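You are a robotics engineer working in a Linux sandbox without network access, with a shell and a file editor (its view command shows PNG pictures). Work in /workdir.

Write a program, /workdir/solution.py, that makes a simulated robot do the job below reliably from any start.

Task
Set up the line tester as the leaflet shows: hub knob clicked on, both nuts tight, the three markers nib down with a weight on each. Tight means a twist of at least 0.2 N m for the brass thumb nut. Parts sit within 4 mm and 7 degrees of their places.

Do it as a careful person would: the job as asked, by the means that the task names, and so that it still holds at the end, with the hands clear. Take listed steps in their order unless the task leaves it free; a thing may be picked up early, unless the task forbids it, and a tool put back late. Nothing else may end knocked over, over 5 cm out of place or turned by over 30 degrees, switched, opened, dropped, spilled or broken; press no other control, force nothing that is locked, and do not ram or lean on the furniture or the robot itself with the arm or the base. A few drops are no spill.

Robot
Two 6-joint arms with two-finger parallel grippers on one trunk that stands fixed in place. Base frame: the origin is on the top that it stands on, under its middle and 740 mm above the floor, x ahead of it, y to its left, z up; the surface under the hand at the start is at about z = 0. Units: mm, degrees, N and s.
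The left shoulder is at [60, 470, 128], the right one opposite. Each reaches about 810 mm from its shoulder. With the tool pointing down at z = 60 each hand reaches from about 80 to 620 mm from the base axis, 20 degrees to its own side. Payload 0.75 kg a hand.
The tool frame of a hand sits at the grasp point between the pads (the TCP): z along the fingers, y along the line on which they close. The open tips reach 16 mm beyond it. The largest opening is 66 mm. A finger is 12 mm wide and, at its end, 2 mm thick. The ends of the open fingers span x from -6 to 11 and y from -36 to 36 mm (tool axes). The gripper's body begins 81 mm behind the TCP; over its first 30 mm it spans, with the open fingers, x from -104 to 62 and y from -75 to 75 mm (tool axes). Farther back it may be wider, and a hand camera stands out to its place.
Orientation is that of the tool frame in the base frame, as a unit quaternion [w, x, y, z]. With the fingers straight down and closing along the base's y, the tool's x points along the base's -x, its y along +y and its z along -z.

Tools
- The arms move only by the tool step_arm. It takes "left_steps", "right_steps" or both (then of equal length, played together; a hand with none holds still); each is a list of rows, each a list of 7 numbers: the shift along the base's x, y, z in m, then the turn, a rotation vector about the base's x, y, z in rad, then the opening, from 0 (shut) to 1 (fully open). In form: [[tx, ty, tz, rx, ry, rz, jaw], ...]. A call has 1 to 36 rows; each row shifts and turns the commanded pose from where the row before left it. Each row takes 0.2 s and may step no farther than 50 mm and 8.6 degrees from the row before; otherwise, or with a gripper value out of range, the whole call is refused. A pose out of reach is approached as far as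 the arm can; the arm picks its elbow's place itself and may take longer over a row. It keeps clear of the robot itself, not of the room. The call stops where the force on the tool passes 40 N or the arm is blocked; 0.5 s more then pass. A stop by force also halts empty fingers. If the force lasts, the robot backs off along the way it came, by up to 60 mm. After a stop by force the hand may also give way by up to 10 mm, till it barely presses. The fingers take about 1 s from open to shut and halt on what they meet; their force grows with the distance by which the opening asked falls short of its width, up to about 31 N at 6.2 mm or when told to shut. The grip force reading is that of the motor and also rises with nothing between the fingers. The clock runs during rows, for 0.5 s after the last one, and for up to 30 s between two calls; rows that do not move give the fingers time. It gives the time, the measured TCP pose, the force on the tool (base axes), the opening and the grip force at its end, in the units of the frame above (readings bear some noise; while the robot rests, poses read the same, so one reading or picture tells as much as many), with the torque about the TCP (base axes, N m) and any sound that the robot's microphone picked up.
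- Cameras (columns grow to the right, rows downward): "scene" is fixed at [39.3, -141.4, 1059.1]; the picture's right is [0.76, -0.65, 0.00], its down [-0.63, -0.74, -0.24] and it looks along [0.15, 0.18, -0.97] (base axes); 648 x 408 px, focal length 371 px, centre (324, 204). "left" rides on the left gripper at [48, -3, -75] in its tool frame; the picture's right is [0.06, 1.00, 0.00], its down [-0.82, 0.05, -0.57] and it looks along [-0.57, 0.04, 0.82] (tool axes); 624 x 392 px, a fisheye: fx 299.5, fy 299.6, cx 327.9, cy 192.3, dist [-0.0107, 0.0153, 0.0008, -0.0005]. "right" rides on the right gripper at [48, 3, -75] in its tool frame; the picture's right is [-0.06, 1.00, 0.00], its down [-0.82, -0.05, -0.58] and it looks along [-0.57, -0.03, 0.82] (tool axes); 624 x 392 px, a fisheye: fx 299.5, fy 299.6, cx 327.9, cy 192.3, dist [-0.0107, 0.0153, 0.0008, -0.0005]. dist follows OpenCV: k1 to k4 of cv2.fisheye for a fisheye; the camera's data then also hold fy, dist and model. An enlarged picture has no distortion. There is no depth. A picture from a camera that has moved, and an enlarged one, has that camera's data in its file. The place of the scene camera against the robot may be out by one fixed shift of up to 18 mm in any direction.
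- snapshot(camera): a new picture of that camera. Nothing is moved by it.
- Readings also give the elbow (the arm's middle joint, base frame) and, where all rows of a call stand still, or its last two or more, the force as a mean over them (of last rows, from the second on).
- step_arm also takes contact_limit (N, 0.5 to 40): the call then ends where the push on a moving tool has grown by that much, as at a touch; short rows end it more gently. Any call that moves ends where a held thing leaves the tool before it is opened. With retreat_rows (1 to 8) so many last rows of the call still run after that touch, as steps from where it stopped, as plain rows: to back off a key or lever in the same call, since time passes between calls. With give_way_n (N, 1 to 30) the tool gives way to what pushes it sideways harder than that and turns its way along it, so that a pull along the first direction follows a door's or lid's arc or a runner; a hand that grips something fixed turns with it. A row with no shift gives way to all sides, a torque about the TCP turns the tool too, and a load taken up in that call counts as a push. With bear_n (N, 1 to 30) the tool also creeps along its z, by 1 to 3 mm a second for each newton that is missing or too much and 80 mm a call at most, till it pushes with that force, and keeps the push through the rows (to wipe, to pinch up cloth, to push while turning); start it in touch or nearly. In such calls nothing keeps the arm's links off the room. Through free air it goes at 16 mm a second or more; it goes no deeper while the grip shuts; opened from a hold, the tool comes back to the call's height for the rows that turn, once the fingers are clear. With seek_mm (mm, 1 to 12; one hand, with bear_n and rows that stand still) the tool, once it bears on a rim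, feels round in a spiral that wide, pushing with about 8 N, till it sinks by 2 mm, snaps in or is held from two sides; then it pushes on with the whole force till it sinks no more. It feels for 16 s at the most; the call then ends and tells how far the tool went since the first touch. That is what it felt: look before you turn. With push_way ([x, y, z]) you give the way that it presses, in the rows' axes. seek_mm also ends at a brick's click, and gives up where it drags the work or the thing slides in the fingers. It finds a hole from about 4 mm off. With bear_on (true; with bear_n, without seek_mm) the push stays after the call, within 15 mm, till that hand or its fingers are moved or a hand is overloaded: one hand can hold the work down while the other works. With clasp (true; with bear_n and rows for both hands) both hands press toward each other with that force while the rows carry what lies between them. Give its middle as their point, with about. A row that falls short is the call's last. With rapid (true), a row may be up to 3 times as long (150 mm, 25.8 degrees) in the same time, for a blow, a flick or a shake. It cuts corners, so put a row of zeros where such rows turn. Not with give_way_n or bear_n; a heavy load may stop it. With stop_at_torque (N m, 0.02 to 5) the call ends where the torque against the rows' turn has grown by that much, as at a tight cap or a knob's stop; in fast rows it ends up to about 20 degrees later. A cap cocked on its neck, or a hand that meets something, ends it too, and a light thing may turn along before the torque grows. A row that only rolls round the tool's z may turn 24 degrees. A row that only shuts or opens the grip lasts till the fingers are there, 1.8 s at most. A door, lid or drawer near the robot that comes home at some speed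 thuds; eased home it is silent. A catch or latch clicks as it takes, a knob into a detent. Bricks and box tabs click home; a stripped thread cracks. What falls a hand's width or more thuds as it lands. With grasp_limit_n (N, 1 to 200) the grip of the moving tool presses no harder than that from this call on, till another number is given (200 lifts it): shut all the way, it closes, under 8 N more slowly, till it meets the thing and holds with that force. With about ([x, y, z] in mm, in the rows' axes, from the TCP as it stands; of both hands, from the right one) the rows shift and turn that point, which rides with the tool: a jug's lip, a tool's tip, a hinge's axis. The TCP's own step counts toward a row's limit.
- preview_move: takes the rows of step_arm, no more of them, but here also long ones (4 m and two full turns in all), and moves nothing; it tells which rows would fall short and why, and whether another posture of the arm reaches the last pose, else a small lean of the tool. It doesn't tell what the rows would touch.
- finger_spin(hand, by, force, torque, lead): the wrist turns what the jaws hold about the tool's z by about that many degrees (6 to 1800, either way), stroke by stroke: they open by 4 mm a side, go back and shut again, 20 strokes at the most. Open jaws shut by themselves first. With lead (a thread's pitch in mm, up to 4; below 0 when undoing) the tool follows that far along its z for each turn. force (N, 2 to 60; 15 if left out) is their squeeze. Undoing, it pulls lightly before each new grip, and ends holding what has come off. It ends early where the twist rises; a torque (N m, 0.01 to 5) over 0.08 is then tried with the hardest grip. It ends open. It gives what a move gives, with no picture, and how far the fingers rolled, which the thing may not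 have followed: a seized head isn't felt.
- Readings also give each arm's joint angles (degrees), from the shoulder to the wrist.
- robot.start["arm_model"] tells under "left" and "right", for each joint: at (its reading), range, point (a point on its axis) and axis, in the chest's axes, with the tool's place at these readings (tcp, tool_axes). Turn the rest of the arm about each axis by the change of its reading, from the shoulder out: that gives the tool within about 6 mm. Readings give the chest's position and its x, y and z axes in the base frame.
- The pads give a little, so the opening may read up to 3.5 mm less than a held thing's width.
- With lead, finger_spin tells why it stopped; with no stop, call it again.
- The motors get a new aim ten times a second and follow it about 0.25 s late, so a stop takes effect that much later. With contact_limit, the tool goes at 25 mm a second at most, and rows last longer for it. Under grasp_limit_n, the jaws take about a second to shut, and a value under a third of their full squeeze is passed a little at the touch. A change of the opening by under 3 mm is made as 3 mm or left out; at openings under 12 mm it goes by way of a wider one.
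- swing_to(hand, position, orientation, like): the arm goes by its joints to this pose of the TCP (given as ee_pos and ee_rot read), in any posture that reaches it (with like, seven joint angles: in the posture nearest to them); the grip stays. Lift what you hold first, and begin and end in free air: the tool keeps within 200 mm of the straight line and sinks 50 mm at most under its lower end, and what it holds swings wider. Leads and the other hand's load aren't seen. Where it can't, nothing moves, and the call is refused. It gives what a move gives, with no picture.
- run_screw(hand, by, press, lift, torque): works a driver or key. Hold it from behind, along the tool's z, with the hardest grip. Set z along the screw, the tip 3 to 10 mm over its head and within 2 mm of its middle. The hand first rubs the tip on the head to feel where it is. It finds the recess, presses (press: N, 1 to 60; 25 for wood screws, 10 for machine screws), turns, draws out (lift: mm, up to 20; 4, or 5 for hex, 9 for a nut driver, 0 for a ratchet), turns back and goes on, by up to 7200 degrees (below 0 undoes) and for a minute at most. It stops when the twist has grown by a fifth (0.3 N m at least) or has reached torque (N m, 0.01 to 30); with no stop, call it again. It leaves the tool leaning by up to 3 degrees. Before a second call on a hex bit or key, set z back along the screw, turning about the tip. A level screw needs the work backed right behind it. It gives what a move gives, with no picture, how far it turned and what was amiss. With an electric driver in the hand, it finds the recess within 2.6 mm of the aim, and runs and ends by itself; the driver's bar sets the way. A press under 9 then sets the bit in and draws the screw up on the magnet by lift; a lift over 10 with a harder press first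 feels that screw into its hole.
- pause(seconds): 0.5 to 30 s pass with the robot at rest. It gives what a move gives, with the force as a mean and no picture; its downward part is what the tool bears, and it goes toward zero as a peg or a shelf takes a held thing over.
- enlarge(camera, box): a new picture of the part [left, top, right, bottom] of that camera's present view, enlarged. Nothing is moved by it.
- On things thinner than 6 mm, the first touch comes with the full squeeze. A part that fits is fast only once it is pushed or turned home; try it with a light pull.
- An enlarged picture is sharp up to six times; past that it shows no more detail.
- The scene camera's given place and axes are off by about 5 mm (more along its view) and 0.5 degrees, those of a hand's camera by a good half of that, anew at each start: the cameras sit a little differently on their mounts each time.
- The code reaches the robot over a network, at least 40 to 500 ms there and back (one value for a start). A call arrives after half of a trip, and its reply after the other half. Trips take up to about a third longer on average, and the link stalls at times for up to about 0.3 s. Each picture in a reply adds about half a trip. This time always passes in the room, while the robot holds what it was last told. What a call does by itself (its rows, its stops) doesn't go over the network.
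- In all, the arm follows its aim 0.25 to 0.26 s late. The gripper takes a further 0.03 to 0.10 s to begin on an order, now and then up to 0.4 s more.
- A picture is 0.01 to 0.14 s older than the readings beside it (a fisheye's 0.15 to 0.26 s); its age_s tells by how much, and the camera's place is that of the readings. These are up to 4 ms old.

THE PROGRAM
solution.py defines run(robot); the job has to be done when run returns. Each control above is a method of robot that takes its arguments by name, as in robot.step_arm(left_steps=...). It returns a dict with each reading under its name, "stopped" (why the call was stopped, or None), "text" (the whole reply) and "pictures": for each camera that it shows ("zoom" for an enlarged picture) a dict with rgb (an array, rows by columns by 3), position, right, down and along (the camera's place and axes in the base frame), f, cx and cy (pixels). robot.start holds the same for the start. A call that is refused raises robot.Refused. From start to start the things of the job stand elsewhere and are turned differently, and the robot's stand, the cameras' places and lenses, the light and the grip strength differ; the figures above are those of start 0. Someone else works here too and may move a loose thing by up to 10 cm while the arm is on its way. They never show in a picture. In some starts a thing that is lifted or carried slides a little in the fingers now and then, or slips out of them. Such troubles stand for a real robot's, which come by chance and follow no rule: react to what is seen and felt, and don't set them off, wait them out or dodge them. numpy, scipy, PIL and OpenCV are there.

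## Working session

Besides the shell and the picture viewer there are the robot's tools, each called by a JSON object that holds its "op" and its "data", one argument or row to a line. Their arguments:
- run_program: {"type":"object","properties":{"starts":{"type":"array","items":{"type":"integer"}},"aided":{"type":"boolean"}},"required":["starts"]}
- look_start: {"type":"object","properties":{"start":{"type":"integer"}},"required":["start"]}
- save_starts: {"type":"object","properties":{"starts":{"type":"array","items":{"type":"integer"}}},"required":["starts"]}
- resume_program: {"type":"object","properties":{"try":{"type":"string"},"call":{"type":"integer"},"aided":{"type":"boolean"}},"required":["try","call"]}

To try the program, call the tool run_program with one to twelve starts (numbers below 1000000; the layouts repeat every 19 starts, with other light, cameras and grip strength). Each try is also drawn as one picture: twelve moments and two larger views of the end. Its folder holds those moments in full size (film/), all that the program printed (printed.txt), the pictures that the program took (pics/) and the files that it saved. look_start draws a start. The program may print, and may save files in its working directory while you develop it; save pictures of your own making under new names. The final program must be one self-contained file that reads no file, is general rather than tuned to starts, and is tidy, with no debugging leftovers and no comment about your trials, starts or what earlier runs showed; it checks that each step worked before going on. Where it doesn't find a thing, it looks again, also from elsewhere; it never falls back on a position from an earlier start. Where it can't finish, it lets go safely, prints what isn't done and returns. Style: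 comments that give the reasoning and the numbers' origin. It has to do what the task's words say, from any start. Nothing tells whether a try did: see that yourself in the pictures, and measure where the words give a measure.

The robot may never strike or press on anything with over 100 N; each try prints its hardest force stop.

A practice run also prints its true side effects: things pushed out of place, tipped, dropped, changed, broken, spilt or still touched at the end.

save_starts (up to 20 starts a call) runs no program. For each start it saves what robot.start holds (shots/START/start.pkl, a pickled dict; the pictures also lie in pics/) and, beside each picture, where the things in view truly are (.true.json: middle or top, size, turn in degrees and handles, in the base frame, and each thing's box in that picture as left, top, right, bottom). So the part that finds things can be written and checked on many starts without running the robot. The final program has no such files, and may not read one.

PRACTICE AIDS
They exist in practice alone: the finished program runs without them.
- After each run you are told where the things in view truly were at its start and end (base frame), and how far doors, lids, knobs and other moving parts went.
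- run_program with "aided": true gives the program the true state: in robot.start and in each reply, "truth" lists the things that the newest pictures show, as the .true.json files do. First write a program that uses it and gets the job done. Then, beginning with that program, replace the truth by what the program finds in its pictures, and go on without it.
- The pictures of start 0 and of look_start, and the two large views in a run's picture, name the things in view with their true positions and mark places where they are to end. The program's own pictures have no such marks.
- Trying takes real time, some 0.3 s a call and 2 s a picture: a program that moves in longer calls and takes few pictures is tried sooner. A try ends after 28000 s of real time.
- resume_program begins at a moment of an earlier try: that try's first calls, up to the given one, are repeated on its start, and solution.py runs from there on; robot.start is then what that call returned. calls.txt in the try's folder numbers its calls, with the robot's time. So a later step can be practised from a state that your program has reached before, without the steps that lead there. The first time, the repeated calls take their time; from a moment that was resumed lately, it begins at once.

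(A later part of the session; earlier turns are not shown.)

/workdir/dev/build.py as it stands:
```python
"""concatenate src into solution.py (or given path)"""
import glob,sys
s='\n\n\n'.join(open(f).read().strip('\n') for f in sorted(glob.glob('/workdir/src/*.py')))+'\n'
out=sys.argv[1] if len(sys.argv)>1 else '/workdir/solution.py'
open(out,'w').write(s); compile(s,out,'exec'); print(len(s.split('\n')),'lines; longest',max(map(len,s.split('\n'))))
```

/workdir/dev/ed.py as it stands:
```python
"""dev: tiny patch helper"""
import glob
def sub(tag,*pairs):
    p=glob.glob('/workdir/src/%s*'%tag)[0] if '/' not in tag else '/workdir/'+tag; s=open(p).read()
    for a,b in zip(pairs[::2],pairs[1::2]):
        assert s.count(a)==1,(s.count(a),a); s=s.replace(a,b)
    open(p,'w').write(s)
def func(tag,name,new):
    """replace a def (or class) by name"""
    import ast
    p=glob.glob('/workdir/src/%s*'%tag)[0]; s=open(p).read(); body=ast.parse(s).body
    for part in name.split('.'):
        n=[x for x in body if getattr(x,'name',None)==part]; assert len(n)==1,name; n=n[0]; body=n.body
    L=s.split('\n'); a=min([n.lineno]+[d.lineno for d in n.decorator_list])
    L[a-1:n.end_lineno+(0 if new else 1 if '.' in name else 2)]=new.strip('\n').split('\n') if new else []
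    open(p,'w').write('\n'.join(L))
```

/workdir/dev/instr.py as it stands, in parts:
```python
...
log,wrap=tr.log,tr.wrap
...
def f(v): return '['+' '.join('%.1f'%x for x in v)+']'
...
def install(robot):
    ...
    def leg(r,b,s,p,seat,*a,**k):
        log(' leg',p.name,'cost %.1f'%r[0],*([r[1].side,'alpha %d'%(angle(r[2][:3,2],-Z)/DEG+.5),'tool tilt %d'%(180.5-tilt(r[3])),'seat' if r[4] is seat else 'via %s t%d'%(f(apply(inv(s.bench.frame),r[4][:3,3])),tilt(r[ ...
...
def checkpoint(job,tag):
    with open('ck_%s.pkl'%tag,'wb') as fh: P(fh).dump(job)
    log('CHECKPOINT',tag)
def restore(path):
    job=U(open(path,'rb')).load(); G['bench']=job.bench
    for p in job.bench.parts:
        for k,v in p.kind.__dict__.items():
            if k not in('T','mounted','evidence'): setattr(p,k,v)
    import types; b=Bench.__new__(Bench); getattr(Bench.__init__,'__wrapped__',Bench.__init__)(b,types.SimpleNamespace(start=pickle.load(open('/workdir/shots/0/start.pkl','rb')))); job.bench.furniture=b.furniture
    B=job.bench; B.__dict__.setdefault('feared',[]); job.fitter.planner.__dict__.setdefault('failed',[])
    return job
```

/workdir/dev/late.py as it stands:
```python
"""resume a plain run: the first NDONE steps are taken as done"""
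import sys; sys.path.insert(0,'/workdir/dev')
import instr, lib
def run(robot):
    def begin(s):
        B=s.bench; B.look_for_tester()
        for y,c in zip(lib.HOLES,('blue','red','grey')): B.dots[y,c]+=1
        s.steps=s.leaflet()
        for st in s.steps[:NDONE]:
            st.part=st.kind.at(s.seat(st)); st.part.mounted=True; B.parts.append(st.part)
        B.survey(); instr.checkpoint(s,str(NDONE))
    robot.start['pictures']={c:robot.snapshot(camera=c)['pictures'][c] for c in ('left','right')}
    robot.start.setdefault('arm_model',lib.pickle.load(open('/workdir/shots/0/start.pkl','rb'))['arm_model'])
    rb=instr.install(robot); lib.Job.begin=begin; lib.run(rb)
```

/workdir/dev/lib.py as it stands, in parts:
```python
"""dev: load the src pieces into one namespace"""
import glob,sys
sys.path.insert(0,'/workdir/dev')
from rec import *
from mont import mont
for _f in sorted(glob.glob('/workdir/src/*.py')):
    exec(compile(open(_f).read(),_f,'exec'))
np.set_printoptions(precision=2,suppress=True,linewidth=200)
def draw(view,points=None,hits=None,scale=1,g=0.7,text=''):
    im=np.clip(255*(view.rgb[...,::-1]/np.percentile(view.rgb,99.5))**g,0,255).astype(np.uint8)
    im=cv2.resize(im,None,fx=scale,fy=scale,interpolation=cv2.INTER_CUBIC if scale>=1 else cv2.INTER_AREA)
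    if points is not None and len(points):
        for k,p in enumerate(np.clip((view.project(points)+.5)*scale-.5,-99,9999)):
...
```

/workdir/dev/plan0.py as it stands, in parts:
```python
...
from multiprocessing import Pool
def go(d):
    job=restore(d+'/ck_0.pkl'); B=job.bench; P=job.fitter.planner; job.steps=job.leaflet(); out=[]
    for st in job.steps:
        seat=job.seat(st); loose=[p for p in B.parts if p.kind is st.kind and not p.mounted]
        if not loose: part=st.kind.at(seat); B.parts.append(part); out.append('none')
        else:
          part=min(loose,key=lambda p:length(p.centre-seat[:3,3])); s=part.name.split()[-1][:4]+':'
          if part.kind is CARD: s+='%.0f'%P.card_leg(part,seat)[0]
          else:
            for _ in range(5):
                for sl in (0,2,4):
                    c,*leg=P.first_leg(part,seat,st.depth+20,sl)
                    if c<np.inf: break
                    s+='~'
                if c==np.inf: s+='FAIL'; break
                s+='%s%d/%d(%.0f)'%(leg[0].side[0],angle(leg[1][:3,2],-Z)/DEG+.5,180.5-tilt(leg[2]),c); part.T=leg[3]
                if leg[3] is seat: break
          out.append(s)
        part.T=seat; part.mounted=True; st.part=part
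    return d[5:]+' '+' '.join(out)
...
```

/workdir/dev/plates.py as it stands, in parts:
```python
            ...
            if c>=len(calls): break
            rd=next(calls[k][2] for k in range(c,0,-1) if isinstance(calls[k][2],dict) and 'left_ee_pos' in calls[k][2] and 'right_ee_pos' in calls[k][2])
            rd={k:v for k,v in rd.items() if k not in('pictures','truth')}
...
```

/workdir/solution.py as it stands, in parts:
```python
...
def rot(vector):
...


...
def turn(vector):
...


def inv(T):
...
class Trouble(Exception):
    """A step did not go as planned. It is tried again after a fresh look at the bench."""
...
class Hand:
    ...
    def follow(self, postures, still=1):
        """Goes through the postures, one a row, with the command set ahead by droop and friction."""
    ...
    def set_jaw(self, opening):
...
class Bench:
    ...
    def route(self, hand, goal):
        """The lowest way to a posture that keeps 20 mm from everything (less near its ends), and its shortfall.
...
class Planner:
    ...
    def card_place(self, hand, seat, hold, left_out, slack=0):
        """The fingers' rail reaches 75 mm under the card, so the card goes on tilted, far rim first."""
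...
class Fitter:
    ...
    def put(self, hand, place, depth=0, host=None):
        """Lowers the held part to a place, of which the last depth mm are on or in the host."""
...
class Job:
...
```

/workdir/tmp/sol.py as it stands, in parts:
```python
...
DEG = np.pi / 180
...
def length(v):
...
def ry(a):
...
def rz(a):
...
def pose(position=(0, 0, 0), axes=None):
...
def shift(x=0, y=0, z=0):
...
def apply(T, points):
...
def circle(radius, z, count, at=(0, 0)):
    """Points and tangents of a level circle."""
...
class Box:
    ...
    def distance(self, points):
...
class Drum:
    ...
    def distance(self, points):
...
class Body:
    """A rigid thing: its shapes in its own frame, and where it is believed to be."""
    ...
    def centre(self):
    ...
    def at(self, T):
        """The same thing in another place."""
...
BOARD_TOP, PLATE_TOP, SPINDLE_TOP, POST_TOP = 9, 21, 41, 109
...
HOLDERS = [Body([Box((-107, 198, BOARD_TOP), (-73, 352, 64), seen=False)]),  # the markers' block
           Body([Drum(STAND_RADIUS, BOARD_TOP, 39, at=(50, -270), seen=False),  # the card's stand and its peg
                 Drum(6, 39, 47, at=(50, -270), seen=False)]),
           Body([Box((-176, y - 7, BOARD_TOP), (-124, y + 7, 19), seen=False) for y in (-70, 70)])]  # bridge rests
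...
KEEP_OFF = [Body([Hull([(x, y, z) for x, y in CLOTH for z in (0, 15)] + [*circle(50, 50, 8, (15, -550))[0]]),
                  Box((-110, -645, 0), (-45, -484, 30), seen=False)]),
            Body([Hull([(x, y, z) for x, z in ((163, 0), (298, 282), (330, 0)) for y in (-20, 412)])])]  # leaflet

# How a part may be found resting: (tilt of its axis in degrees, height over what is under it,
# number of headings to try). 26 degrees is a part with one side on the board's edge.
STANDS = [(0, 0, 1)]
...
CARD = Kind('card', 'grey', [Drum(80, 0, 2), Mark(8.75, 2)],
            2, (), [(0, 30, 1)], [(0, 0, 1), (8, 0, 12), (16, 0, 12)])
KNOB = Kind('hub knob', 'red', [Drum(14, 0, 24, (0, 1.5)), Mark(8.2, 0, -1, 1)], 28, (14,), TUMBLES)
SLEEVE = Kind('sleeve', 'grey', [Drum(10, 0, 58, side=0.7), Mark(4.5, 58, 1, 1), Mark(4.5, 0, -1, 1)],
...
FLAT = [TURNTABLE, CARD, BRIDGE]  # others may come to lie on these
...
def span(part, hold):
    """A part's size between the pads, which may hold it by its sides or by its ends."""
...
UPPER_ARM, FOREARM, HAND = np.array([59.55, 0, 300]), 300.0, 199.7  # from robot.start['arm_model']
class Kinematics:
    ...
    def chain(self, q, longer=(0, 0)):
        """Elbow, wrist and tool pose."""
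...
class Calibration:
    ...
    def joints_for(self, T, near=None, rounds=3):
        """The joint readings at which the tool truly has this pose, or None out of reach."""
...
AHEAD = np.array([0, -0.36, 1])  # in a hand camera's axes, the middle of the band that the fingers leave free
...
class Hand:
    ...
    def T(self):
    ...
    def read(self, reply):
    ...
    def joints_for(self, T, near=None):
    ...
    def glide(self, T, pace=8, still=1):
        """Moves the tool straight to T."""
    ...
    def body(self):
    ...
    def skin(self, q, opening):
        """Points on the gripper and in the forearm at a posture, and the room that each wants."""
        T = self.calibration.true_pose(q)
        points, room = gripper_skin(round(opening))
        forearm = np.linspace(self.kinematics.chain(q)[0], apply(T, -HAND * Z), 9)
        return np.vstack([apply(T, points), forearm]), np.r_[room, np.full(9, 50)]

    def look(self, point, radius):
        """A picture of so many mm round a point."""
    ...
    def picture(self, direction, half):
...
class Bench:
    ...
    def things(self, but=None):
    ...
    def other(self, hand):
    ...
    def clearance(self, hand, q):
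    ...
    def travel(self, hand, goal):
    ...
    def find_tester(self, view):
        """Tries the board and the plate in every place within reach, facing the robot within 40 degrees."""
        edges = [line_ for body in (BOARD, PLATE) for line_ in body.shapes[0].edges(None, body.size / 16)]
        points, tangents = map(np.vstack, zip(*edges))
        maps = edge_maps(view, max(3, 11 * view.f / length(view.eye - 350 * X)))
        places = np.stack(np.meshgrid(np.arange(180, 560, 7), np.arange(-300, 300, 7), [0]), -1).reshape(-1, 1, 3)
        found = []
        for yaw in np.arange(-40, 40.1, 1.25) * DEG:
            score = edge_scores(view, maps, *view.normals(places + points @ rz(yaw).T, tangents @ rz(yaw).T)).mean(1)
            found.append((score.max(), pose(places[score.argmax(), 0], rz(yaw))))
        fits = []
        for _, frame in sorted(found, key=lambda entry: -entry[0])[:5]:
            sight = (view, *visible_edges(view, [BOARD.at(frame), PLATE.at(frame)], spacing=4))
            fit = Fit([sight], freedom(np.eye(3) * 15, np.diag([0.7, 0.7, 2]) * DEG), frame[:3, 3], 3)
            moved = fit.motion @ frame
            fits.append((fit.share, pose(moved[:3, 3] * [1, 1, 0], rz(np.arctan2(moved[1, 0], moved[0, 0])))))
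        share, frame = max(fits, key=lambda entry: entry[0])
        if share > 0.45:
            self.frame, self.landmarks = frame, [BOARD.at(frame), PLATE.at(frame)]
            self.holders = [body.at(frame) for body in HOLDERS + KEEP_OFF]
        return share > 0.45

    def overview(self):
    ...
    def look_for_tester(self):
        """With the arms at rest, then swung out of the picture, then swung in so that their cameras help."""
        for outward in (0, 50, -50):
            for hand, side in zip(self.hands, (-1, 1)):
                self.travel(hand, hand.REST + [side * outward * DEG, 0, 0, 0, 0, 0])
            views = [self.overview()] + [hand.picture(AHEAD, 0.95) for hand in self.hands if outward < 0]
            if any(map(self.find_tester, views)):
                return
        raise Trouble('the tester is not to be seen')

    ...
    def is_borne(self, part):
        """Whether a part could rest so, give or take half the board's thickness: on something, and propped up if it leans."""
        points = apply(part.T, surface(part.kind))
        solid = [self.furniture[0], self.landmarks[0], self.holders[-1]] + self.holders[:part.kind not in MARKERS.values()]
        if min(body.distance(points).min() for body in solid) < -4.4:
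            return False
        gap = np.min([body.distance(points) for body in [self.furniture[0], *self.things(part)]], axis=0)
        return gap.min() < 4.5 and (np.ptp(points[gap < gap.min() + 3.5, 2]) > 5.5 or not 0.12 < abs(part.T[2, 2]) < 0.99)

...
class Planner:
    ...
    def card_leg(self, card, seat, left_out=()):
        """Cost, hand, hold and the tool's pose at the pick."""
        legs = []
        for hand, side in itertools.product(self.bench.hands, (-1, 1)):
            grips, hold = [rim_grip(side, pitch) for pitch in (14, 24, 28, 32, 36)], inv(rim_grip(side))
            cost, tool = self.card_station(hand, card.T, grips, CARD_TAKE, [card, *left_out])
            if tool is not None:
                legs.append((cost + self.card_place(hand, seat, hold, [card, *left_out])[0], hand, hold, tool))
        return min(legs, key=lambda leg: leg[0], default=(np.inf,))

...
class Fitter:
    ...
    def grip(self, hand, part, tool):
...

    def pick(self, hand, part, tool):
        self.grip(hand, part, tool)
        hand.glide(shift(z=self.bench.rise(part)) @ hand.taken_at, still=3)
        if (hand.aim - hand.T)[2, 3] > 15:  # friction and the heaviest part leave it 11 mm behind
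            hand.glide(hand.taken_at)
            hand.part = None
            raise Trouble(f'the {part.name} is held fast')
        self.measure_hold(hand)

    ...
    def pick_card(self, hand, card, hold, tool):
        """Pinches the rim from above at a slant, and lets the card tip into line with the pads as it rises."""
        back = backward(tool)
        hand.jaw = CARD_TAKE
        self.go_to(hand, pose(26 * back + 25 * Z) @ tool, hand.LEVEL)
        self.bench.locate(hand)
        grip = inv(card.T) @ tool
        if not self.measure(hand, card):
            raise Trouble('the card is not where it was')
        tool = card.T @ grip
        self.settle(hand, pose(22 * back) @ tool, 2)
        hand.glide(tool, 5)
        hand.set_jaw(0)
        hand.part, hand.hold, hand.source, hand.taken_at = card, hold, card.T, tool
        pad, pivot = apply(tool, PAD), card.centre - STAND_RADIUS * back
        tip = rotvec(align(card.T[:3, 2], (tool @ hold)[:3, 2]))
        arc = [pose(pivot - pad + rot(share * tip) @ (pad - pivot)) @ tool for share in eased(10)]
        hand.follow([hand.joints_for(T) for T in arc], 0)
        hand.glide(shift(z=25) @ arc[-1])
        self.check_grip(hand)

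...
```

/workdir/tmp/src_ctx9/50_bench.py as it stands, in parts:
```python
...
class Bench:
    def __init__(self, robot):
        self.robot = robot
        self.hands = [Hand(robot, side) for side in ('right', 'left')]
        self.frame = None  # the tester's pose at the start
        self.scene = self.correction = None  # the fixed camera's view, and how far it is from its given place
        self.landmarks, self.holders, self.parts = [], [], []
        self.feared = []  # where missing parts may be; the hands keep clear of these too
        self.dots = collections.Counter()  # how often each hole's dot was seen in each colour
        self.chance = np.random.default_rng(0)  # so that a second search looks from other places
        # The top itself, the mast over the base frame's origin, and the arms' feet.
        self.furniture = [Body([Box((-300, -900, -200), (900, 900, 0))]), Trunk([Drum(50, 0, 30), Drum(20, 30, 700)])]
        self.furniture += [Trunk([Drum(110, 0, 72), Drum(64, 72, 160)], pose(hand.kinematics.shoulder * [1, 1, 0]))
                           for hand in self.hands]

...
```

```bash
cd /workdir && cat > tmp/p.py <<'E'
from ed import *
sub('30','''for y in (-20, 412)])])]  # leaflet
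''','''for y in (-20, 412)])])]  # leaflet
TOP = Box((-900, -900, -200), (900, 900, 0))
WALLS = [Box((378, -900, 0), (900, 900, 900)), Box((-900, -900, 0), (900, -735, 900))]  # the bench is in a corner
''','''            2, (), [(0, 30, 1)], [(0, 0, 1), (8, 0, 12), (16, 0, 12)])
''','''            2, (), [(0, 30, 1)], [(0, 0, 1), (0, 14, 1), *itertools.product((8, 16, 25, 35), (-15, 0, 15), [12])])
''')
sub('50','''[Body([Box((-300, -900, -200), (900, 900, 0))]), Trunk''','''[Body([TOP]), Trunk''',
'''            self.holders = [body.at(frame) for body in HOLDERS + KEEP_OFF]
''','''            self.holders = [body.at(frame) for body in HOLDERS + KEEP_OFF]
            self.furniture[0] = Body([TOP, *WALLS], frame)
''','''"""With the arms at rest, then swung out of the picture, then swung in so that their cameras help."""
        for outward in (0, 50, -50):
            for hand, side in zip(self.hands, (-1, 1)):
                self.travel(hand, hand.REST + [side * outward * DEG, 0, 0, 0, 0, 0])
            views = [self.overview()] + [hand.picture(AHEAD, 0.95) for hand in self.hands if outward < 0]
''','''"""With the arms at rest, then swung in, so that they hide other things and their own cameras help."""
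        for inward in (0, 25, 50):
            for hand, side in zip(self.hands, (1, -1)):
                self.travel(hand, hand.REST + [side * inward * DEG, 0, 0, 0, 0, 0])
            views = [self.overview()] + [hand.picture(AHEAD, 0.95) for hand in self.hands if inward]
''','''for body in [self.furniture[0], *self.things(part)]], axis=0)''','''for body in [self.furniture[0], *self.things(part), *self.feared]], axis=0)''')
sub('45','''"""Points on the gripper and in the forearm at a posture, and the room that each wants."""''','''"""Points on the gripper, in the forearm and in the upper arm's crook, and the room that each wants."""''',
'''        forearm = np.linspace(self.kinematics.chain(q)[0], apply(T, -HAND * Z), 9)
        return np.vstack([apply(T, points), forearm]), np.r_[room, np.full(9, 50)]
''','''        forearm = np.linspace(self.kinematics.chain(q)[0], apply(T, -HAND * Z), 9)
        crook = self.kinematics.shoulder + rz(q[0]) @ ry(q[1]) @ (UPPER_ARM * Z)
        return np.vstack([apply(T, points), forearm, crook]), np.r_[room, np.full(10, 50)]
''')
sub('70','''    def pick(self, hand, part, tool):
        self.grip(hand, part, tool)
''','''    def draw_out(self, hand):
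        """Slides the gripped part 5 mm clear of a flat one above it, such as the card, which it would lift along."""
        part, start = hand.part, shift(z=3) @ hand.taken_at
        roofs = [other for other in self.bench.parts if other.kind in FLAT and other.T[2, 3] > part.centre[2]]
        column = np.vstack([apply(part.T, part.corners) + z * Z for z in range(0, 80, 2)])
        steps = (step for far in range(0, 60, 3) for step in circle(far, 0, 16)[0]
                 if all(roof.distance(column + step).min() > 5 for roof in roofs))

        def cost(step):
            return length(step) - 3 * self.bench.clearance(hand, hand.joints_for(pose(step) @ start))
        if np.any(shortest := list(itertools.islice(steps, 12))):
            aside = pose(min(shortest, key=cost))
            hand.glide(aside @ start, 4)
            hand.source, hand.taken_at = aside @ hand.source, aside @ hand.taken_at

    def pick(self, hand, part, tool):
        self.grip(hand, part, tool)
        self.draw_out(hand)
''','''        hand.glide(shift(z=25) @ arc[-1])
''','''        lowest = apply(arc[-1] @ hold, card.corners)[:, 2].min()
        hand.glide(shift(z=25 + max(0, BOARD_TOP - lowest)) @ arc[-1])
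''')
sub('60','for pitch in (14, 24, 28, 32, 36)]','for pitch in (14, 24, 28, 32, 36, 43, 50)]')
E
dev/py tmp/p.py && sed -i 's/job.bench.furniture=b.furniture$/job.bench.furniture=[Body([TOP,*WALLS],job.bench.frame)]+b.furniture[1:]/' dev/instr.py && dev/py dev/build.py tmp/sol.py; ls runs/*/ck_0.pkl | tr '\n' ' '; grep -n "turn(" tmp/sol.py | head
```

```text
2395 lines; longest 120
runs/011_start11/ck_0.pkl runs/011_start2/ck_0.pkl runs/014_start0/ck_0.pkl runs/014_start1/ck_0.pkl runs/014_start13/ck_0.pkl runs/014_start2/ck_0.pkl runs/014_start3/ck_0.pkl runs/014_start4/ck_0.pkl runs/015_start0/ck_0.pkl runs/015_start13/ck_0.pkl runs/015_start2/ck_0.pkl runs/015_start3/ck_0.pkl runs/015_start6/ck_0.pkl runs/015_start9/ck_0.pkl runs/016_start10/ck_0.pkl runs/016_start15/ck_0.pkl runs/016_start5/ck_0.pkl runs/016_start8/ck_0.pkl runs/017_start15/ck_0.pkl runs/017_start3/ck_0.pkl runs/017_start8/ck_0.pkl runs/017_start9/ck_0.pkl runs/018_start12/ck_0.pkl runs/018_start16/ck_0.pkl runs/018_start3/ck_0.pkl runs/018_start9/ck_0.pkl runs/019_start20/ck_0.pkl runs/019_start25/ck_0.pkl runs/019_start28/ck_0.pkl runs/019_start35/ck_0.pkl runs/020_start21/ck_0.pkl runs/020_start23/ck_0.pkl runs/020_start26/ck_0.pkl runs/020_start30/ck_0.pkl runs/020_start32/ck_0.pkl runs/020_start33/ck_0.pkl runs/020_start36/ck_0.pkl runs/020_start37/ck_0.pkl runs/023_start26/ck_0.pkl runs/023_start30/ck_0.pkl runs/023_start33/ck_0.pkl runs/023_start37/ck_0.pkl runs/027_start22/ck_0.pkl runs/027_start27/ck_0.pkl runs/027_start31/ck_0.pkl runs/027_start34/ck_0.pkl 62:def turn(vector):
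468:def search_turn(view, points, tangents, degrees, keep=4):
1258:        starts = search_turn(view, points, tangents, min(10, 3 * miss / view.f / DEG)) if miss > 6 else []
```

```bash
cd /workdir && grep -nw "turn" tmp/sol.py | grep -v '"""' | grep -v "#" | head -20; python3 - <<'E'
s=open('dev/plan0.py').read()
s=s.replace("part.T=leg[3]\n","s+=drawn(job,part,leg); part.T=leg[3]\n").replace("def go(d):","""def drawn(job,part,leg):
    h=leg[0]; part.T=leg[2]@leg[1]; h.part,h.hold,h.source,h.taken_at,h.width=part,leg[1],part.T,leg[2],span(part,leg[1]); w=h.wanted
    h.wanted=h.joints_for(leg[2],h.REST); h.glide=lambda *a,**k:None; job.fitter.draw_out(h); h.part=None; h.wanted=w
    d=(h.source-part.T)[:2,3]
    return '<OUT%s>'%d.round().astype(int) if d.any() else ''
def go(d):""")
open('dev/plan0.py','w').write(s)
E
time dev/py dev/plan0.py runs/015_start0 runs/019_start20 runs/020_start21 runs/027_start22 runs/020_start23 runs/016_start5 runs/019_start25 runs/023_start26 runs/027_start27 runs/019_start28 runs/016_start10 runs/023_start30 runs/027_start31 runs/020_start32 runs/023_start33 runs/027_start34 runs/019_start35 runs/020_start36 runs/023_start37
```

```text
62:def turn(vector):
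378:    sights: (view, points, tangents) for each picture. freedom: one row (shift, turn about the
907:    def roll(self, turn, pace=23, still=0, **options):
909:        count, axis = int(abs(turn) / DEG / pace) + 1, self.command[:3, 2]
910:        self.command, self.wanted = self.command @ pose(axes=rz(turn)), self.wanted + turn * np.eye(6)[5]
911:        rows = [np.r_[0, 0, 0, axis * turn / count]] * count + [np.zeros(6)] * still
1908:        gets no circles: through its marker they would turn the turntable under the other two.
015_start0 ring:r0/0(8) turn:l10/10(6) card:8 knob:r0/0(6) slee:r10/10(5) slee:l20/20(6) brid:r10/10(6) nut:r0/0(7) nut:l0/0(10) bush:r20/20(7) bush:r0/0(6) bush:r20/20(7) mark:l20/19(6) mark:l40/40(7) mark:l20/19(6) weig:l20/20(6) weig:l60/30(9) weig:l110/19(17)l60/30(9)
019_start20 ring:r20/4(8) turn:l10/10(6) card:8 knob:r0/0(6) slee:r10/10(5) slee:l30/30(7) brid:r0/0(6) nut:r0/0(7) nut:l30/30(13)l0/0(7) bush:r10/10(6) bush:r0/0(6) bush:r20/20(7) mark:l20/19(6) mark:l40/40(7) mark:l20/19(6) weig:l20/20(6) weig:l40/40(7) weig:l10/10(6)
020_start21 ring:r0/0(8) turn:l10/10(7) card:9 knob:r10/10(6) slee:r10/10(5) slee:r90/0(17)r50/40(9) brid:r0/0(6) nut:r0/0(7) nut:l0/0(7) bush:r20/20(7) bush:r140/40(17)r60/30(9) bush:r20/20(7) mark:l20/19(6) mark:l40/39(7) mark:l20/19(6) weig:l20/20(7) weig:l40/40(8) weig:l110/19(17)l60/30(9)
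027_start22 ring:r30/7(8) turn:l10/10(7) card:8 knob:r10/10(6) slee:r10/10(5) slee:r90/1(17)r50/40(9) brid:r0/0(6) nut:r0/0(7) nut:l20/20(13)l0/0(7) bush:r10/10(7) bush:r140/40(18)l60/30(9) bush:r20/20(7) mark:l20/19(6) mark:l40/40(7) mark:l20/19(6) weig:l20/20(7) weig:l40/40(7) weig:l100/10(16)l60/30(9)
020_start23 ring:r20/20(9) turn:l0/0(6) card:8 knob:r30/30(7) slee:r10/10(6) slee:l10/10(5) brid:l0/0(6) nut:r0/0(7) nut:l0/0(8) bush:r30/30(7) bush:r20/20(6) bush:r140/40(18)l60/30(9) mark:l10/9(6) mark:l20/19(6) mark:l10/10(6) weig:l0/0(6) weig:l20/20(7) weig:l10/10(6)
016_start5 ring:r0/0(7) turn:l10/10(6) card:9 knob:r10/10(6) slee:r10/10(5) slee:r90/2(16)r50/40(9) brid:r0/0(6) nut:r0/0(7) nut:l30/30(14)l0/0(7) bush:r10/10(6) bush:r0/0(6) bush:r20/20(7) mark:l20/19(6) mark:l40/39(7) mark:l20/19(6) weig:l20/20(7) weig:l40/40(7) weig:l60/31(9)
019_start25 ring:r20/20(9) turn:l0/0(6) card:7 knob:r20/20(7) slee:r10/10(6) slee:r50/40(15) brid:l0/0(6) nut:r0/0(7) nut:l0/1(7) bush:r130/50(19)r60/30(9) bush:r20/20(6) bush:l40/40(9) mark:l10/9(6) mark:l20/18(6) mark:l10/9(6) weig:l0/0(6) weig:l20/20(6) weig:l0/0(6)
023_start26 ring:r0/0(20)<OUT[-1  6]>l0/0(9) turn:l0/0(6) card:8 knob:r20/20(7) slee:r10/10(6) slee:l10/10(6) brid:l0/0(6) nut:r0/0(8) nut:l0/0(8) bush:r30/30(9) bush:r10/10(7) bush:r140/40(20)l60/30(10) mark:l10/9(6) mark:l20/19(6) mark:l0/1(5) weig:l10/10(7) weig:l20/20(7) weig:l90/15(27)l60/30(9)
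027_start27 ring:r30/4(11) turn:l0/0(6) card:7 knob:r20/20(7) slee:r10/10(6) slee:r50/50(10) brid:l0/0(6) nut:r0/0(7) nut:l30/30(15)l0/0(8) bush:r30/30(7) bush:r20/20(7) bush:r140/40(19)l60/30(10) mark:l10/11(6) mark:l20/19(6) mark:l0/1(5) weig:l0/0(6) weig:l60/29(9) weig:~~l90/30(36)l60/30(9)
019_start28 ring:r20/20(11) turn:l0/0(6) card:8 knob:r90/0(15)r50/40(9) slee:r10/10(6) slee:r60/30(17)l30/30(6) brid:l0/0(6) nut:r0/0(7) nut:l140/40(28)l50/40(16)l0/0(7) bush:r30/30(8) bush:r20/20(6) bush:r40/40(10) mark:l10/9(6) mark:l20/19(6) mark:l0/1(6) weig:l10/10(6) weig:~l0/0(18)l20/20(6) weig:l10/10(6)
016_start10 ring:r30/13(11) turn:l10/10(6) card:8 knob:r0/0(6) slee:r10/10(5) slee:r30/30(6) brid:r0/0(6) nut:r0/0(10) nut:l0/0(7) bush:r10/10(6) bush:r0/0(6) bush:r140/40(18)l60/30(9) mark:l30/29(6) mark:l40/40(7) mark:l20/19(6) weig:l20/20(7) weig:l40/40(8) weig:l30/6(6)
023_start30 ring:r0/0(8) turn:l10/10(6) card:8 knob:r0/0(6) slee:r10/10(5) slee:l30/30(6) brid:r0/0(6) nut:r0/0(7) nut:l20/20(14)l0/0(7) bush:r10/10(7) bush:r0/0(6) bush:r20/20(7) mark:l30/29(6) mark:l40/39(7) mark:l20/19(6) weig:l20/20(7) weig:l60/31(9) weig:l60/30(9)
027_start31 ring:~r0/0(11) turn:l10/10(6) card:9 knob:r0/0(6) slee:r60/31(10) slee:r30/30(6) brid:r0/0(6) nut:r0/0(7) nut:l20/20(13)l0/0(7) bush:r10/10(7) bush:r0/0(6) bush:r20/20(7) mark:l20/19(6) mark:l40/39(7) mark:l20/19(6) weig:l10/10(7) weig:r30/30(7) weig:l10/10(6)
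020_start32 ring:r0/0(8)<OUT[ 3 -1]> turn:l10/10(6) card:8 knob:r0/0(6) slee:r10/10(5) slee:r30/30(6) brid:r0/0(6) nut:r0/0(7) nut:l0/0(7) bush:r10/10(7) bush:r0/0(6) bush:r20/20(7) mark:l30/29(6) mark:l40/39(7) mark:l20/19(6) weig:l20/20(7) weig:l40/40(7) weig:l10/10(6)
023_start33 ring:r0/0(8) turn:l10/10(6) card:8 knob:r0/0(6) slee:r20/20(6) slee:r30/30(6) brid:r0/0(6) nut:r0/0(7) nut:l0/15(12) bush:r10/10(7) bush:r0/0(6) bush:r20/20(7) mark:l30/29(6) mark:l40/40(7) mark:l20/19(6) weig:l20/20(7) weig:l40/40(7) weig:l10/10(6)
027_start34 ring:r20/20(9) turn:l0/1(6) card:8 knob:r30/5(6) slee:r10/10(6) slee:r50/50(10) brid:l0/0(6) nut:r0/1(7) nut:~l30/18(18)l0/0(8) bush:r30/30(7) bush:r20/20(6) bush:r40/40(10) mark:l10/9(6) mark:l20/19(6) mark:l0/0(6) weig:l0/0(6) weig:l20/19(7) weig:l50/41(9)
019_start35 ring:r20/20(9) turn:l0/0(5) card:8 knob:r20/20(7) slee:r10/10(6) slee:r60/30(11) brid:l0/0(6) nut:l40/22(18)r0/0(7) nut:l30/30(13)l0/0(7) bush:l30/30(7) bush:r20/20(7) bush:r40/40(10) mark:l10/9(6) mark:l20/19(6) mark:l0/1(5) weig:l0/0(6) weig:l10/10(7) weig:l60/30(9)
020_start36 ring:r20/20(11) turn:l0/0(6) card:7 knob:r30/30(7) slee:r10/10(6) slee:l50/50(8) brid:l0/0(6) nut:r0/0(7) nut:l0/0(7) bush:l10/10(7) bush:r20/20(7) bush:r140/40(18)l60/30(9) mark:l10/9(6) mark:l20/19(6) mark:l0/1(5) weig:l10/10(7) weig:l10/10(7) weig:l60/30(9)
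023_start37 ring:r20/20(9) turn:l0/0(8) card:7 knob:r40/15(7) slee:l30/30(6) slee:r50/50(10) brid:l0/0(6) nut:r0/1(7) nut:l0/0(11) bush:r30/30(8) bush:r20/20(7) bush:r40/40(10) mark:l10/10(6) mark:l20/20(6) mark:l0/1(6) weig:l0/0(8) weig:l20/20(7) weig:l20/20(7)
real	8m27.583s
user	16m43.796s
sys	0m0.236s
```

```bash
cd /workdir && cat > tmp/p.py <<'E'
from ed import *
sub('10','''def turn(vector):
    return pose(axes=rot(vector))


''','')
E
dev/py tmp/p.py; grep -ln "[^_a-z]turn(" dev/*.py; cat dev/lib.py | head -20
sed 's/NDONE/2/g; s/        B.survey(); instr/        s.steps=s.steps[:4]; B.survey(); instr/' dev/late.py > solution.py; cat solution.py | tail -8
```

```text
"""dev: load the src pieces into one namespace"""
import glob,sys
sys.path.insert(0,'/workdir/dev')
from rec import *
from mont import mont
for _f in sorted(glob.glob('/workdir/src/*.py')):
    exec(compile(open(_f).read(),_f,'exec'))
np.set_printoptions(precision=2,suppress=True,linewidth=200)
def draw(view,points=None,hits=None,scale=1,g=0.7,text=''):
    im=np.clip(255*(view.rgb[...,::-1]/np.percentile(view.rgb,99.5))**g,0,255).astype(np.uint8)
    im=cv2.resize(im,None,fx=scale,fy=scale,interpolation=cv2.INTER_CUBIC if scale>=1 else cv2.INTER_AREA)
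    if points is not None and len(points):
        for k,p in enumerate(np.clip((view.project(points)+.5)*scale-.5,-99,9999)):
            c=(0,255,0) if hits is None or hits[k]>0.4 else (0,0,255)
            cv2.circle(im,(int(round(p[0]*16)),int(round(p[1]*16))),12,c,-1,cv2.LINE_AA,4)
    cv2.putText(im,text,(4,14),0,0.5,(0,255,255),1)
    return im
def save(ims,cols=3): mont(ims,min(cols,len(ims)),'/workdir/tmp/m.png')
        for y,c in zip(lib.HOLES,('blue','red','grey')): B.dots[y,c]+=1
        s.steps=s.leaflet()
        for st in s.steps[:2]:
            st.part=st.kind.at(s.seat(st)); st.part.mounted=True; B.parts.append(st.part)
        s.steps=s.steps[:4]; B.survey(); instr.checkpoint(s,str(2))
    robot.start['pictures']={c:robot.snapshot(camera=c)['pictures'][c] for c in ('left','right')}
    robot.start.setdefault('arm_model',lib.pickle.load(open('/workdir/shots/0/start.pkl','rb'))['arm_model'])
    rb=instr.install(robot); lib.Job.begin=begin; lib.run(rb)
```

{"op": "resume_program", "data": {
  "try": "034_start45",
  "call": 171
}}

```text
start 45: the program ran to its end; ended at 786 s after 197 calls; force stops 0; side effects: none; picture: runs/035_start45/film.png
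truly, at the start (base frame, mm): 
truly, at the end (base frame, mm): 
The line tester is set up.
```

```bash
cd /workdir && grep -v " reg " runs/035_start45/trace.txt | cut -c1-260 | head -90
```

```text
   5  256  tester True [348.5 82.9 0.0]
   7  265       jaw 20 20.2 0.1
   9  267       jaw 66.0 65.9 0.1
  10  268     fingers True [1.3 -1.8 -2.1 0.0 -0.1 0.1]
  47  311       jaw 20 19.7 0.0
  49  313       jaw 66.0 66.0 0.0
  50  314     fingers True [-0.9 -0.5 -1.5 0.0 0.0 0.1]
  90  359    found 2 
  90  373    found 3 
  90  373   inspect card [45,-282,46] t11 e105
 100  398    found 3 card [45,-282,46] t11 e108; card [45,-282,46] t11 e108; card [45,-282,46] t11 e106
 100  414    found 46 
 100  414   inspect weig [-135,405,12] t91 e34
 113  448    found 3 weig [-137,403,12] t91 e56; weig [-137,403,12] t91 e56; weig [-134,401,12] t91 e0
 113  448   inspect slee [122,45,38] t0 e7
 124  469    found 14 slee [122,45,38] t0 e55; slee [122,45,38] t0 e55; slee [150,75,10] t89 e7; slee [151,28,10] t90 e2
 124  469  PARTS brid [-150,0,26] t0 e186; card [45,-282,46] t11 e108; bush [-34,-167,23] t0 e78; mark [-90,274,80] t1 e61; mark [-91,335,80] t1 e58; slee [-86,-190,38] t0 e54; nut [-75,-316,17] t0 e50; nut [-161,191,17] t0 e49; mark [-90,215,80] t1 e47; bush 
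 124  469  CHECKPOINT 2
 124  469  STEP 3 card
 131  485    measure 0.77/155 moved [-2.5 1.9 -0.2] card rig[42.1 -279.7 46.1] t10.7
 132  486       appr [-0.9 0.8 3.0 0.6 -0.2 0.1]
 133  488       appr [0.2 0.3 1.1 -0.0 -0.3 0.1]
 134  489       glide [0.6 -0.1 -2.3 0.1 0.2 0.2] F [10.7 0.1 -5.5]
 135  492       jaw 0 6.3 29.6
 137  502       glide [-0.0 0.5 -2.6 -0.2 0.7 -0.0] F [1.5 0.6 -5.9]
 141  518    watch 0.99/136 w 1.2 moved [-0.2 1.3 -1.5] [0.1 0.0 -0.1] card rig[-1.5 -1.6 84.7] t14.6
 142  520       appr [-0.4 0.4 1.8 0.5 0.0 0.0]
 143  522       appr [-0.3 -0.4 -1.2 -0.1 -0.1 0.2]
 144  524       appr [0.3 -0.8 -0.2 -0.0 0.3 -0.0]
 145  526       appr [0.1 -0.5 0.9 0.1 -0.1 0.1]
 146  527    watch 0.99/140 w 1.2 moved [-0.1 0.2 -0.4] [-0.1 -0.0 0.2] card rig[0.0 -0.7 69.4] t15.1
 147  530       glide [-0.4 0.1 0.4 -0.1 -0.0 -0.0] F [-0.1 -0.2 2.7]
 148  532    watch 0.99/141 w 1.2 moved [0.1 -0.4 0.2] [0.3 0.0 -0.1] card rig[-0.5 0.7 58.3] t14.7
 149  539       glide [-1.0 1.1 0.5 -0.1 -0.0 -0.0] F [-1.2 -0.2 1.6]
 150  543       jaw 14 14.2 0.1
 151  548       jaw 40 40.1 0.1
 152  550    sunk True card rig[0.0 -0.5 48.4] t7.0
 153  556       glide [-0.7 0.4 -4.6 -0.2 0.5 -0.2] F [8.4 6.3 -4.4]
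 154  557    measure 1.00/132 moved [0.0 0.0 0.4] card rig[0.0 0.0 38.4] t0.1
 154  557  MOUNTED card
 154  557  CHECKPOINT 3
 154  557  STEP 4 hub knob
 154  558   leg hub knob cost 7.3 right alpha 20 tool tilt 20 seat
 161  574    measure 0.86/141 moved [-0.1 0.8 -1.2] hub knob rig[-156.3 -374.5 19.1] t0.5
 162  576       appr [-0.5 -0.5 -0.1 -0.3 0.3 0.1]
 163  576       glide [0.3 0.7 0.4 0.2 0.1 -0.1] F [1.5 0.7 3.6]
 164  580       jaw 0 26.8 30.2
 165  583       glide [-0.8 -0.6 -0.9 -0.1 0.3 -0.3] F [0.9 -0.1 -5.7]
 166  583    hold 0.86/146 w 26.8 moved [0.4 -0.2 0.0] [0.3 -0.8 0.1] hub knob rig[-157.5 -375.3 54.0] t1.4
 170  594    hold 0.86/161 w 26.8 moved [0.4 0.0 -0.1] [-0.1 2.0 -0.1] hub knob rig[-20.4 -10.8 93.6] t2.1
 171  595    measure 0.94/125 moved [-0.1 0.1 -0.1] turntable rig[-0.1 0.1 43.1] t0.1
 172  598       appr [2.1 -0.1 -0.1 0.1 -0.2 -0.1]
 173  600       appr [-0.0 0.8 1.4 0.3 0.2 -0.0]
 174  602       appr [-0.7 0.6 2.7 0.0 -0.2 -0.2]
 175  604       appr [0.6 0.3 1.2 0.1 -0.0 -0.0]
 176  608       glide [-0.3 -0.4 0.5 0.1 -0.0 0.1] F [-0.1 0.2 3.4]
 177  612       glide [-0.0 -0.3 1.9 0.1 -0.1 0.1] F [-3.7 -7.3 4.1]
 177  612    lower True [-0.0 -0.2 -1.1] calls 2
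 177  612    put tool tilt 19 q [  64   46   52   -8   66 -143]
 178  613       jaw 38 37.8 0.1
 179  615       glide [0.2 -1.4 -8.2 -0.6 0.5 0.0] F [0.9 2.1 -4.2]
 180  615    measure 0.74/147 moved [0.1 -0.0 -0.4] hub knob rig[0.0 -0.1 51.7] t0.1
 184  625       jaw 0 0.0 21.3
 185  627       appr [1.1 -0.7 3.0 -0.0 -0.1 0.0]
 186  628       appr [0.0 -0.6 0.4 -0.1 0.1 -0.0]
 187  633       glide [-0.1 -0.5 5.5 -0.4 0.0 -0.2] F [3.1 -3.1 13.5]
 188  653     TEXT step_arm heard: snap
 190  660       glide [0.0 1.6 -4.6 0.1 0.1 0.1] F [-0.2 1.5 -5.3]
 191  660       jaw 38 38.0 0.0
 192  661    measure 0.75/160 moved [0.2 -0.6 0.9] hub knob rig[0.2 -0.7 51.7] t0.2
 194  665     plate 0.92/367 [0.1 -0.1 0.0] 
 194  665  MOUNTED hub knob
 194  665  CHECKPOINT 4
 195  665     plate 0.91/367 [0.1 -0.1 0.0] 
 195  665  REVIEW [True, True, True]
```

View /workdir/runs/035_start45/film.png

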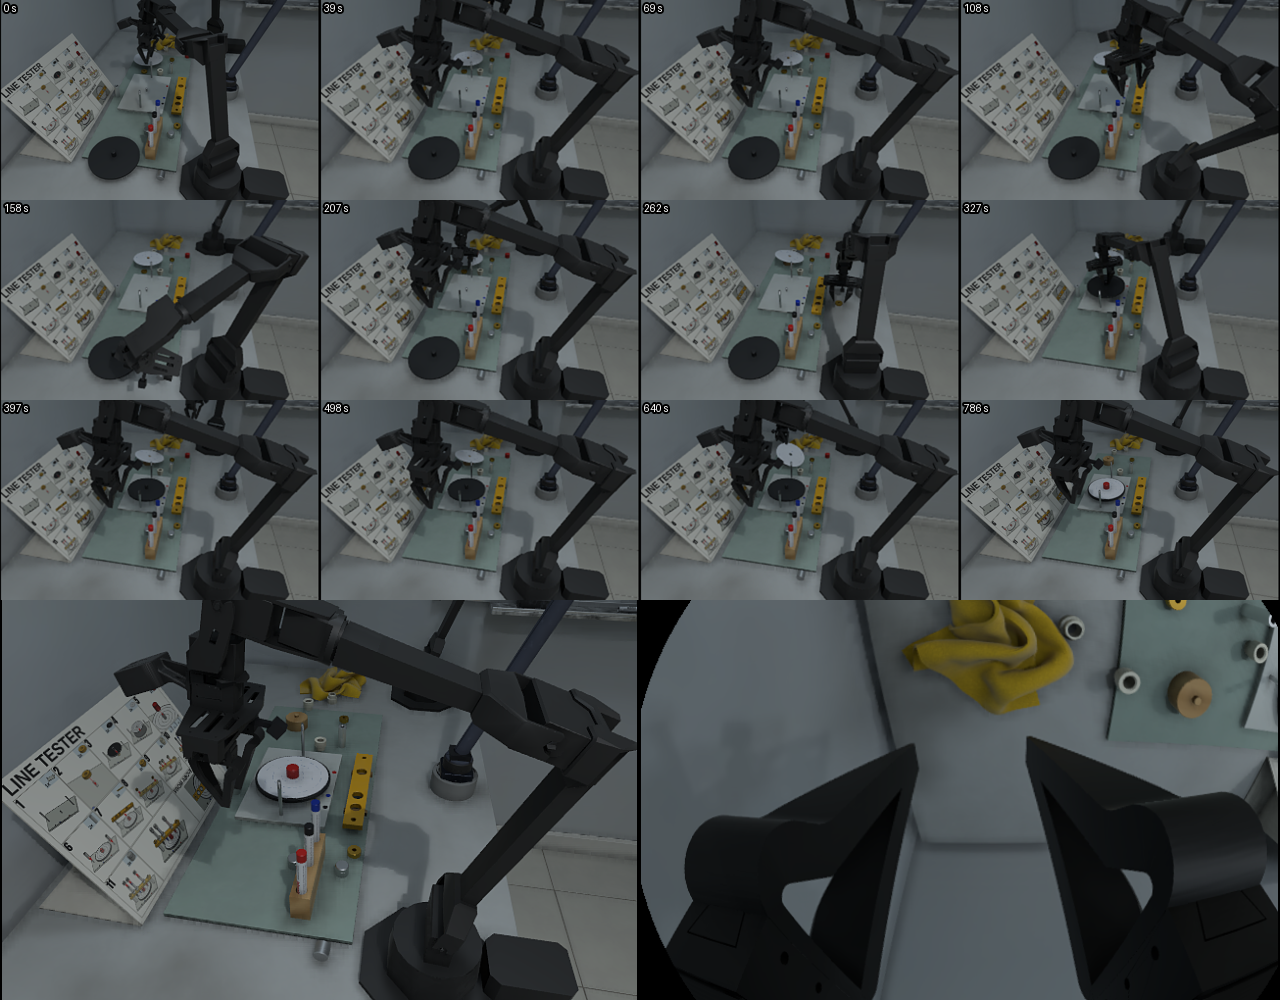

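```bash
cd /workdir && cat > dev/dropcard.py <<'E'
"""practice: let the card go on its way, and see the job recover (first three steps only)"""
import sys; sys.path.insert(0,'/workdir/dev')
import instr, lib, numpy as np
def run(robot):
    rb=instr.install(robot); rng=np.random.default_rng(int(abs(robot.start['left_ee_pos'][0]*10)))
    shares=list(rng.permutation([rng.uniform(0,.45),rng.uniform(.45,1)])); put=lib.Fitter.put_card; leaf=lib.Job.leaflet
    def put_card(s,hand,seat):
        if not shares: return put(s,hand,seat)
        share=shares.pop(); tool=s.planner.card_place(hand,seat,hand.hold,[hand.part],2)[1]
        way,_=s.bench.route(hand,hand.joints_for(lib.shift(z=25)@tool,hand.LEVEL)); hand.follow(way[:1+int(share*len(way))],2)
        instr.log('DROP',share,instr.f((lib.inv(s.bench.frame)@hand.T@hand.hold)[:3,3]))
        hand.set_jaw(25); hand.part.T,hand.part=hand.T@hand.hold,None; raise lib.Trouble('practice drop')
    lib.Fitter.put_card=put_card; lib.Job.leaflet=lambda s: leaf(s)[:3]; lib.ATTEMPTS=5
    n=[0]; instr.wrap(lib.Job,'recover',lambda r,b,s,st:(n.__setitem__(0,n[0]+1),instr.checkpoint(s,'r%d'%n[0])))
    lib.run(rb)
E
cp dev/dropcard.py solution.py
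```

```text
(no output)
```

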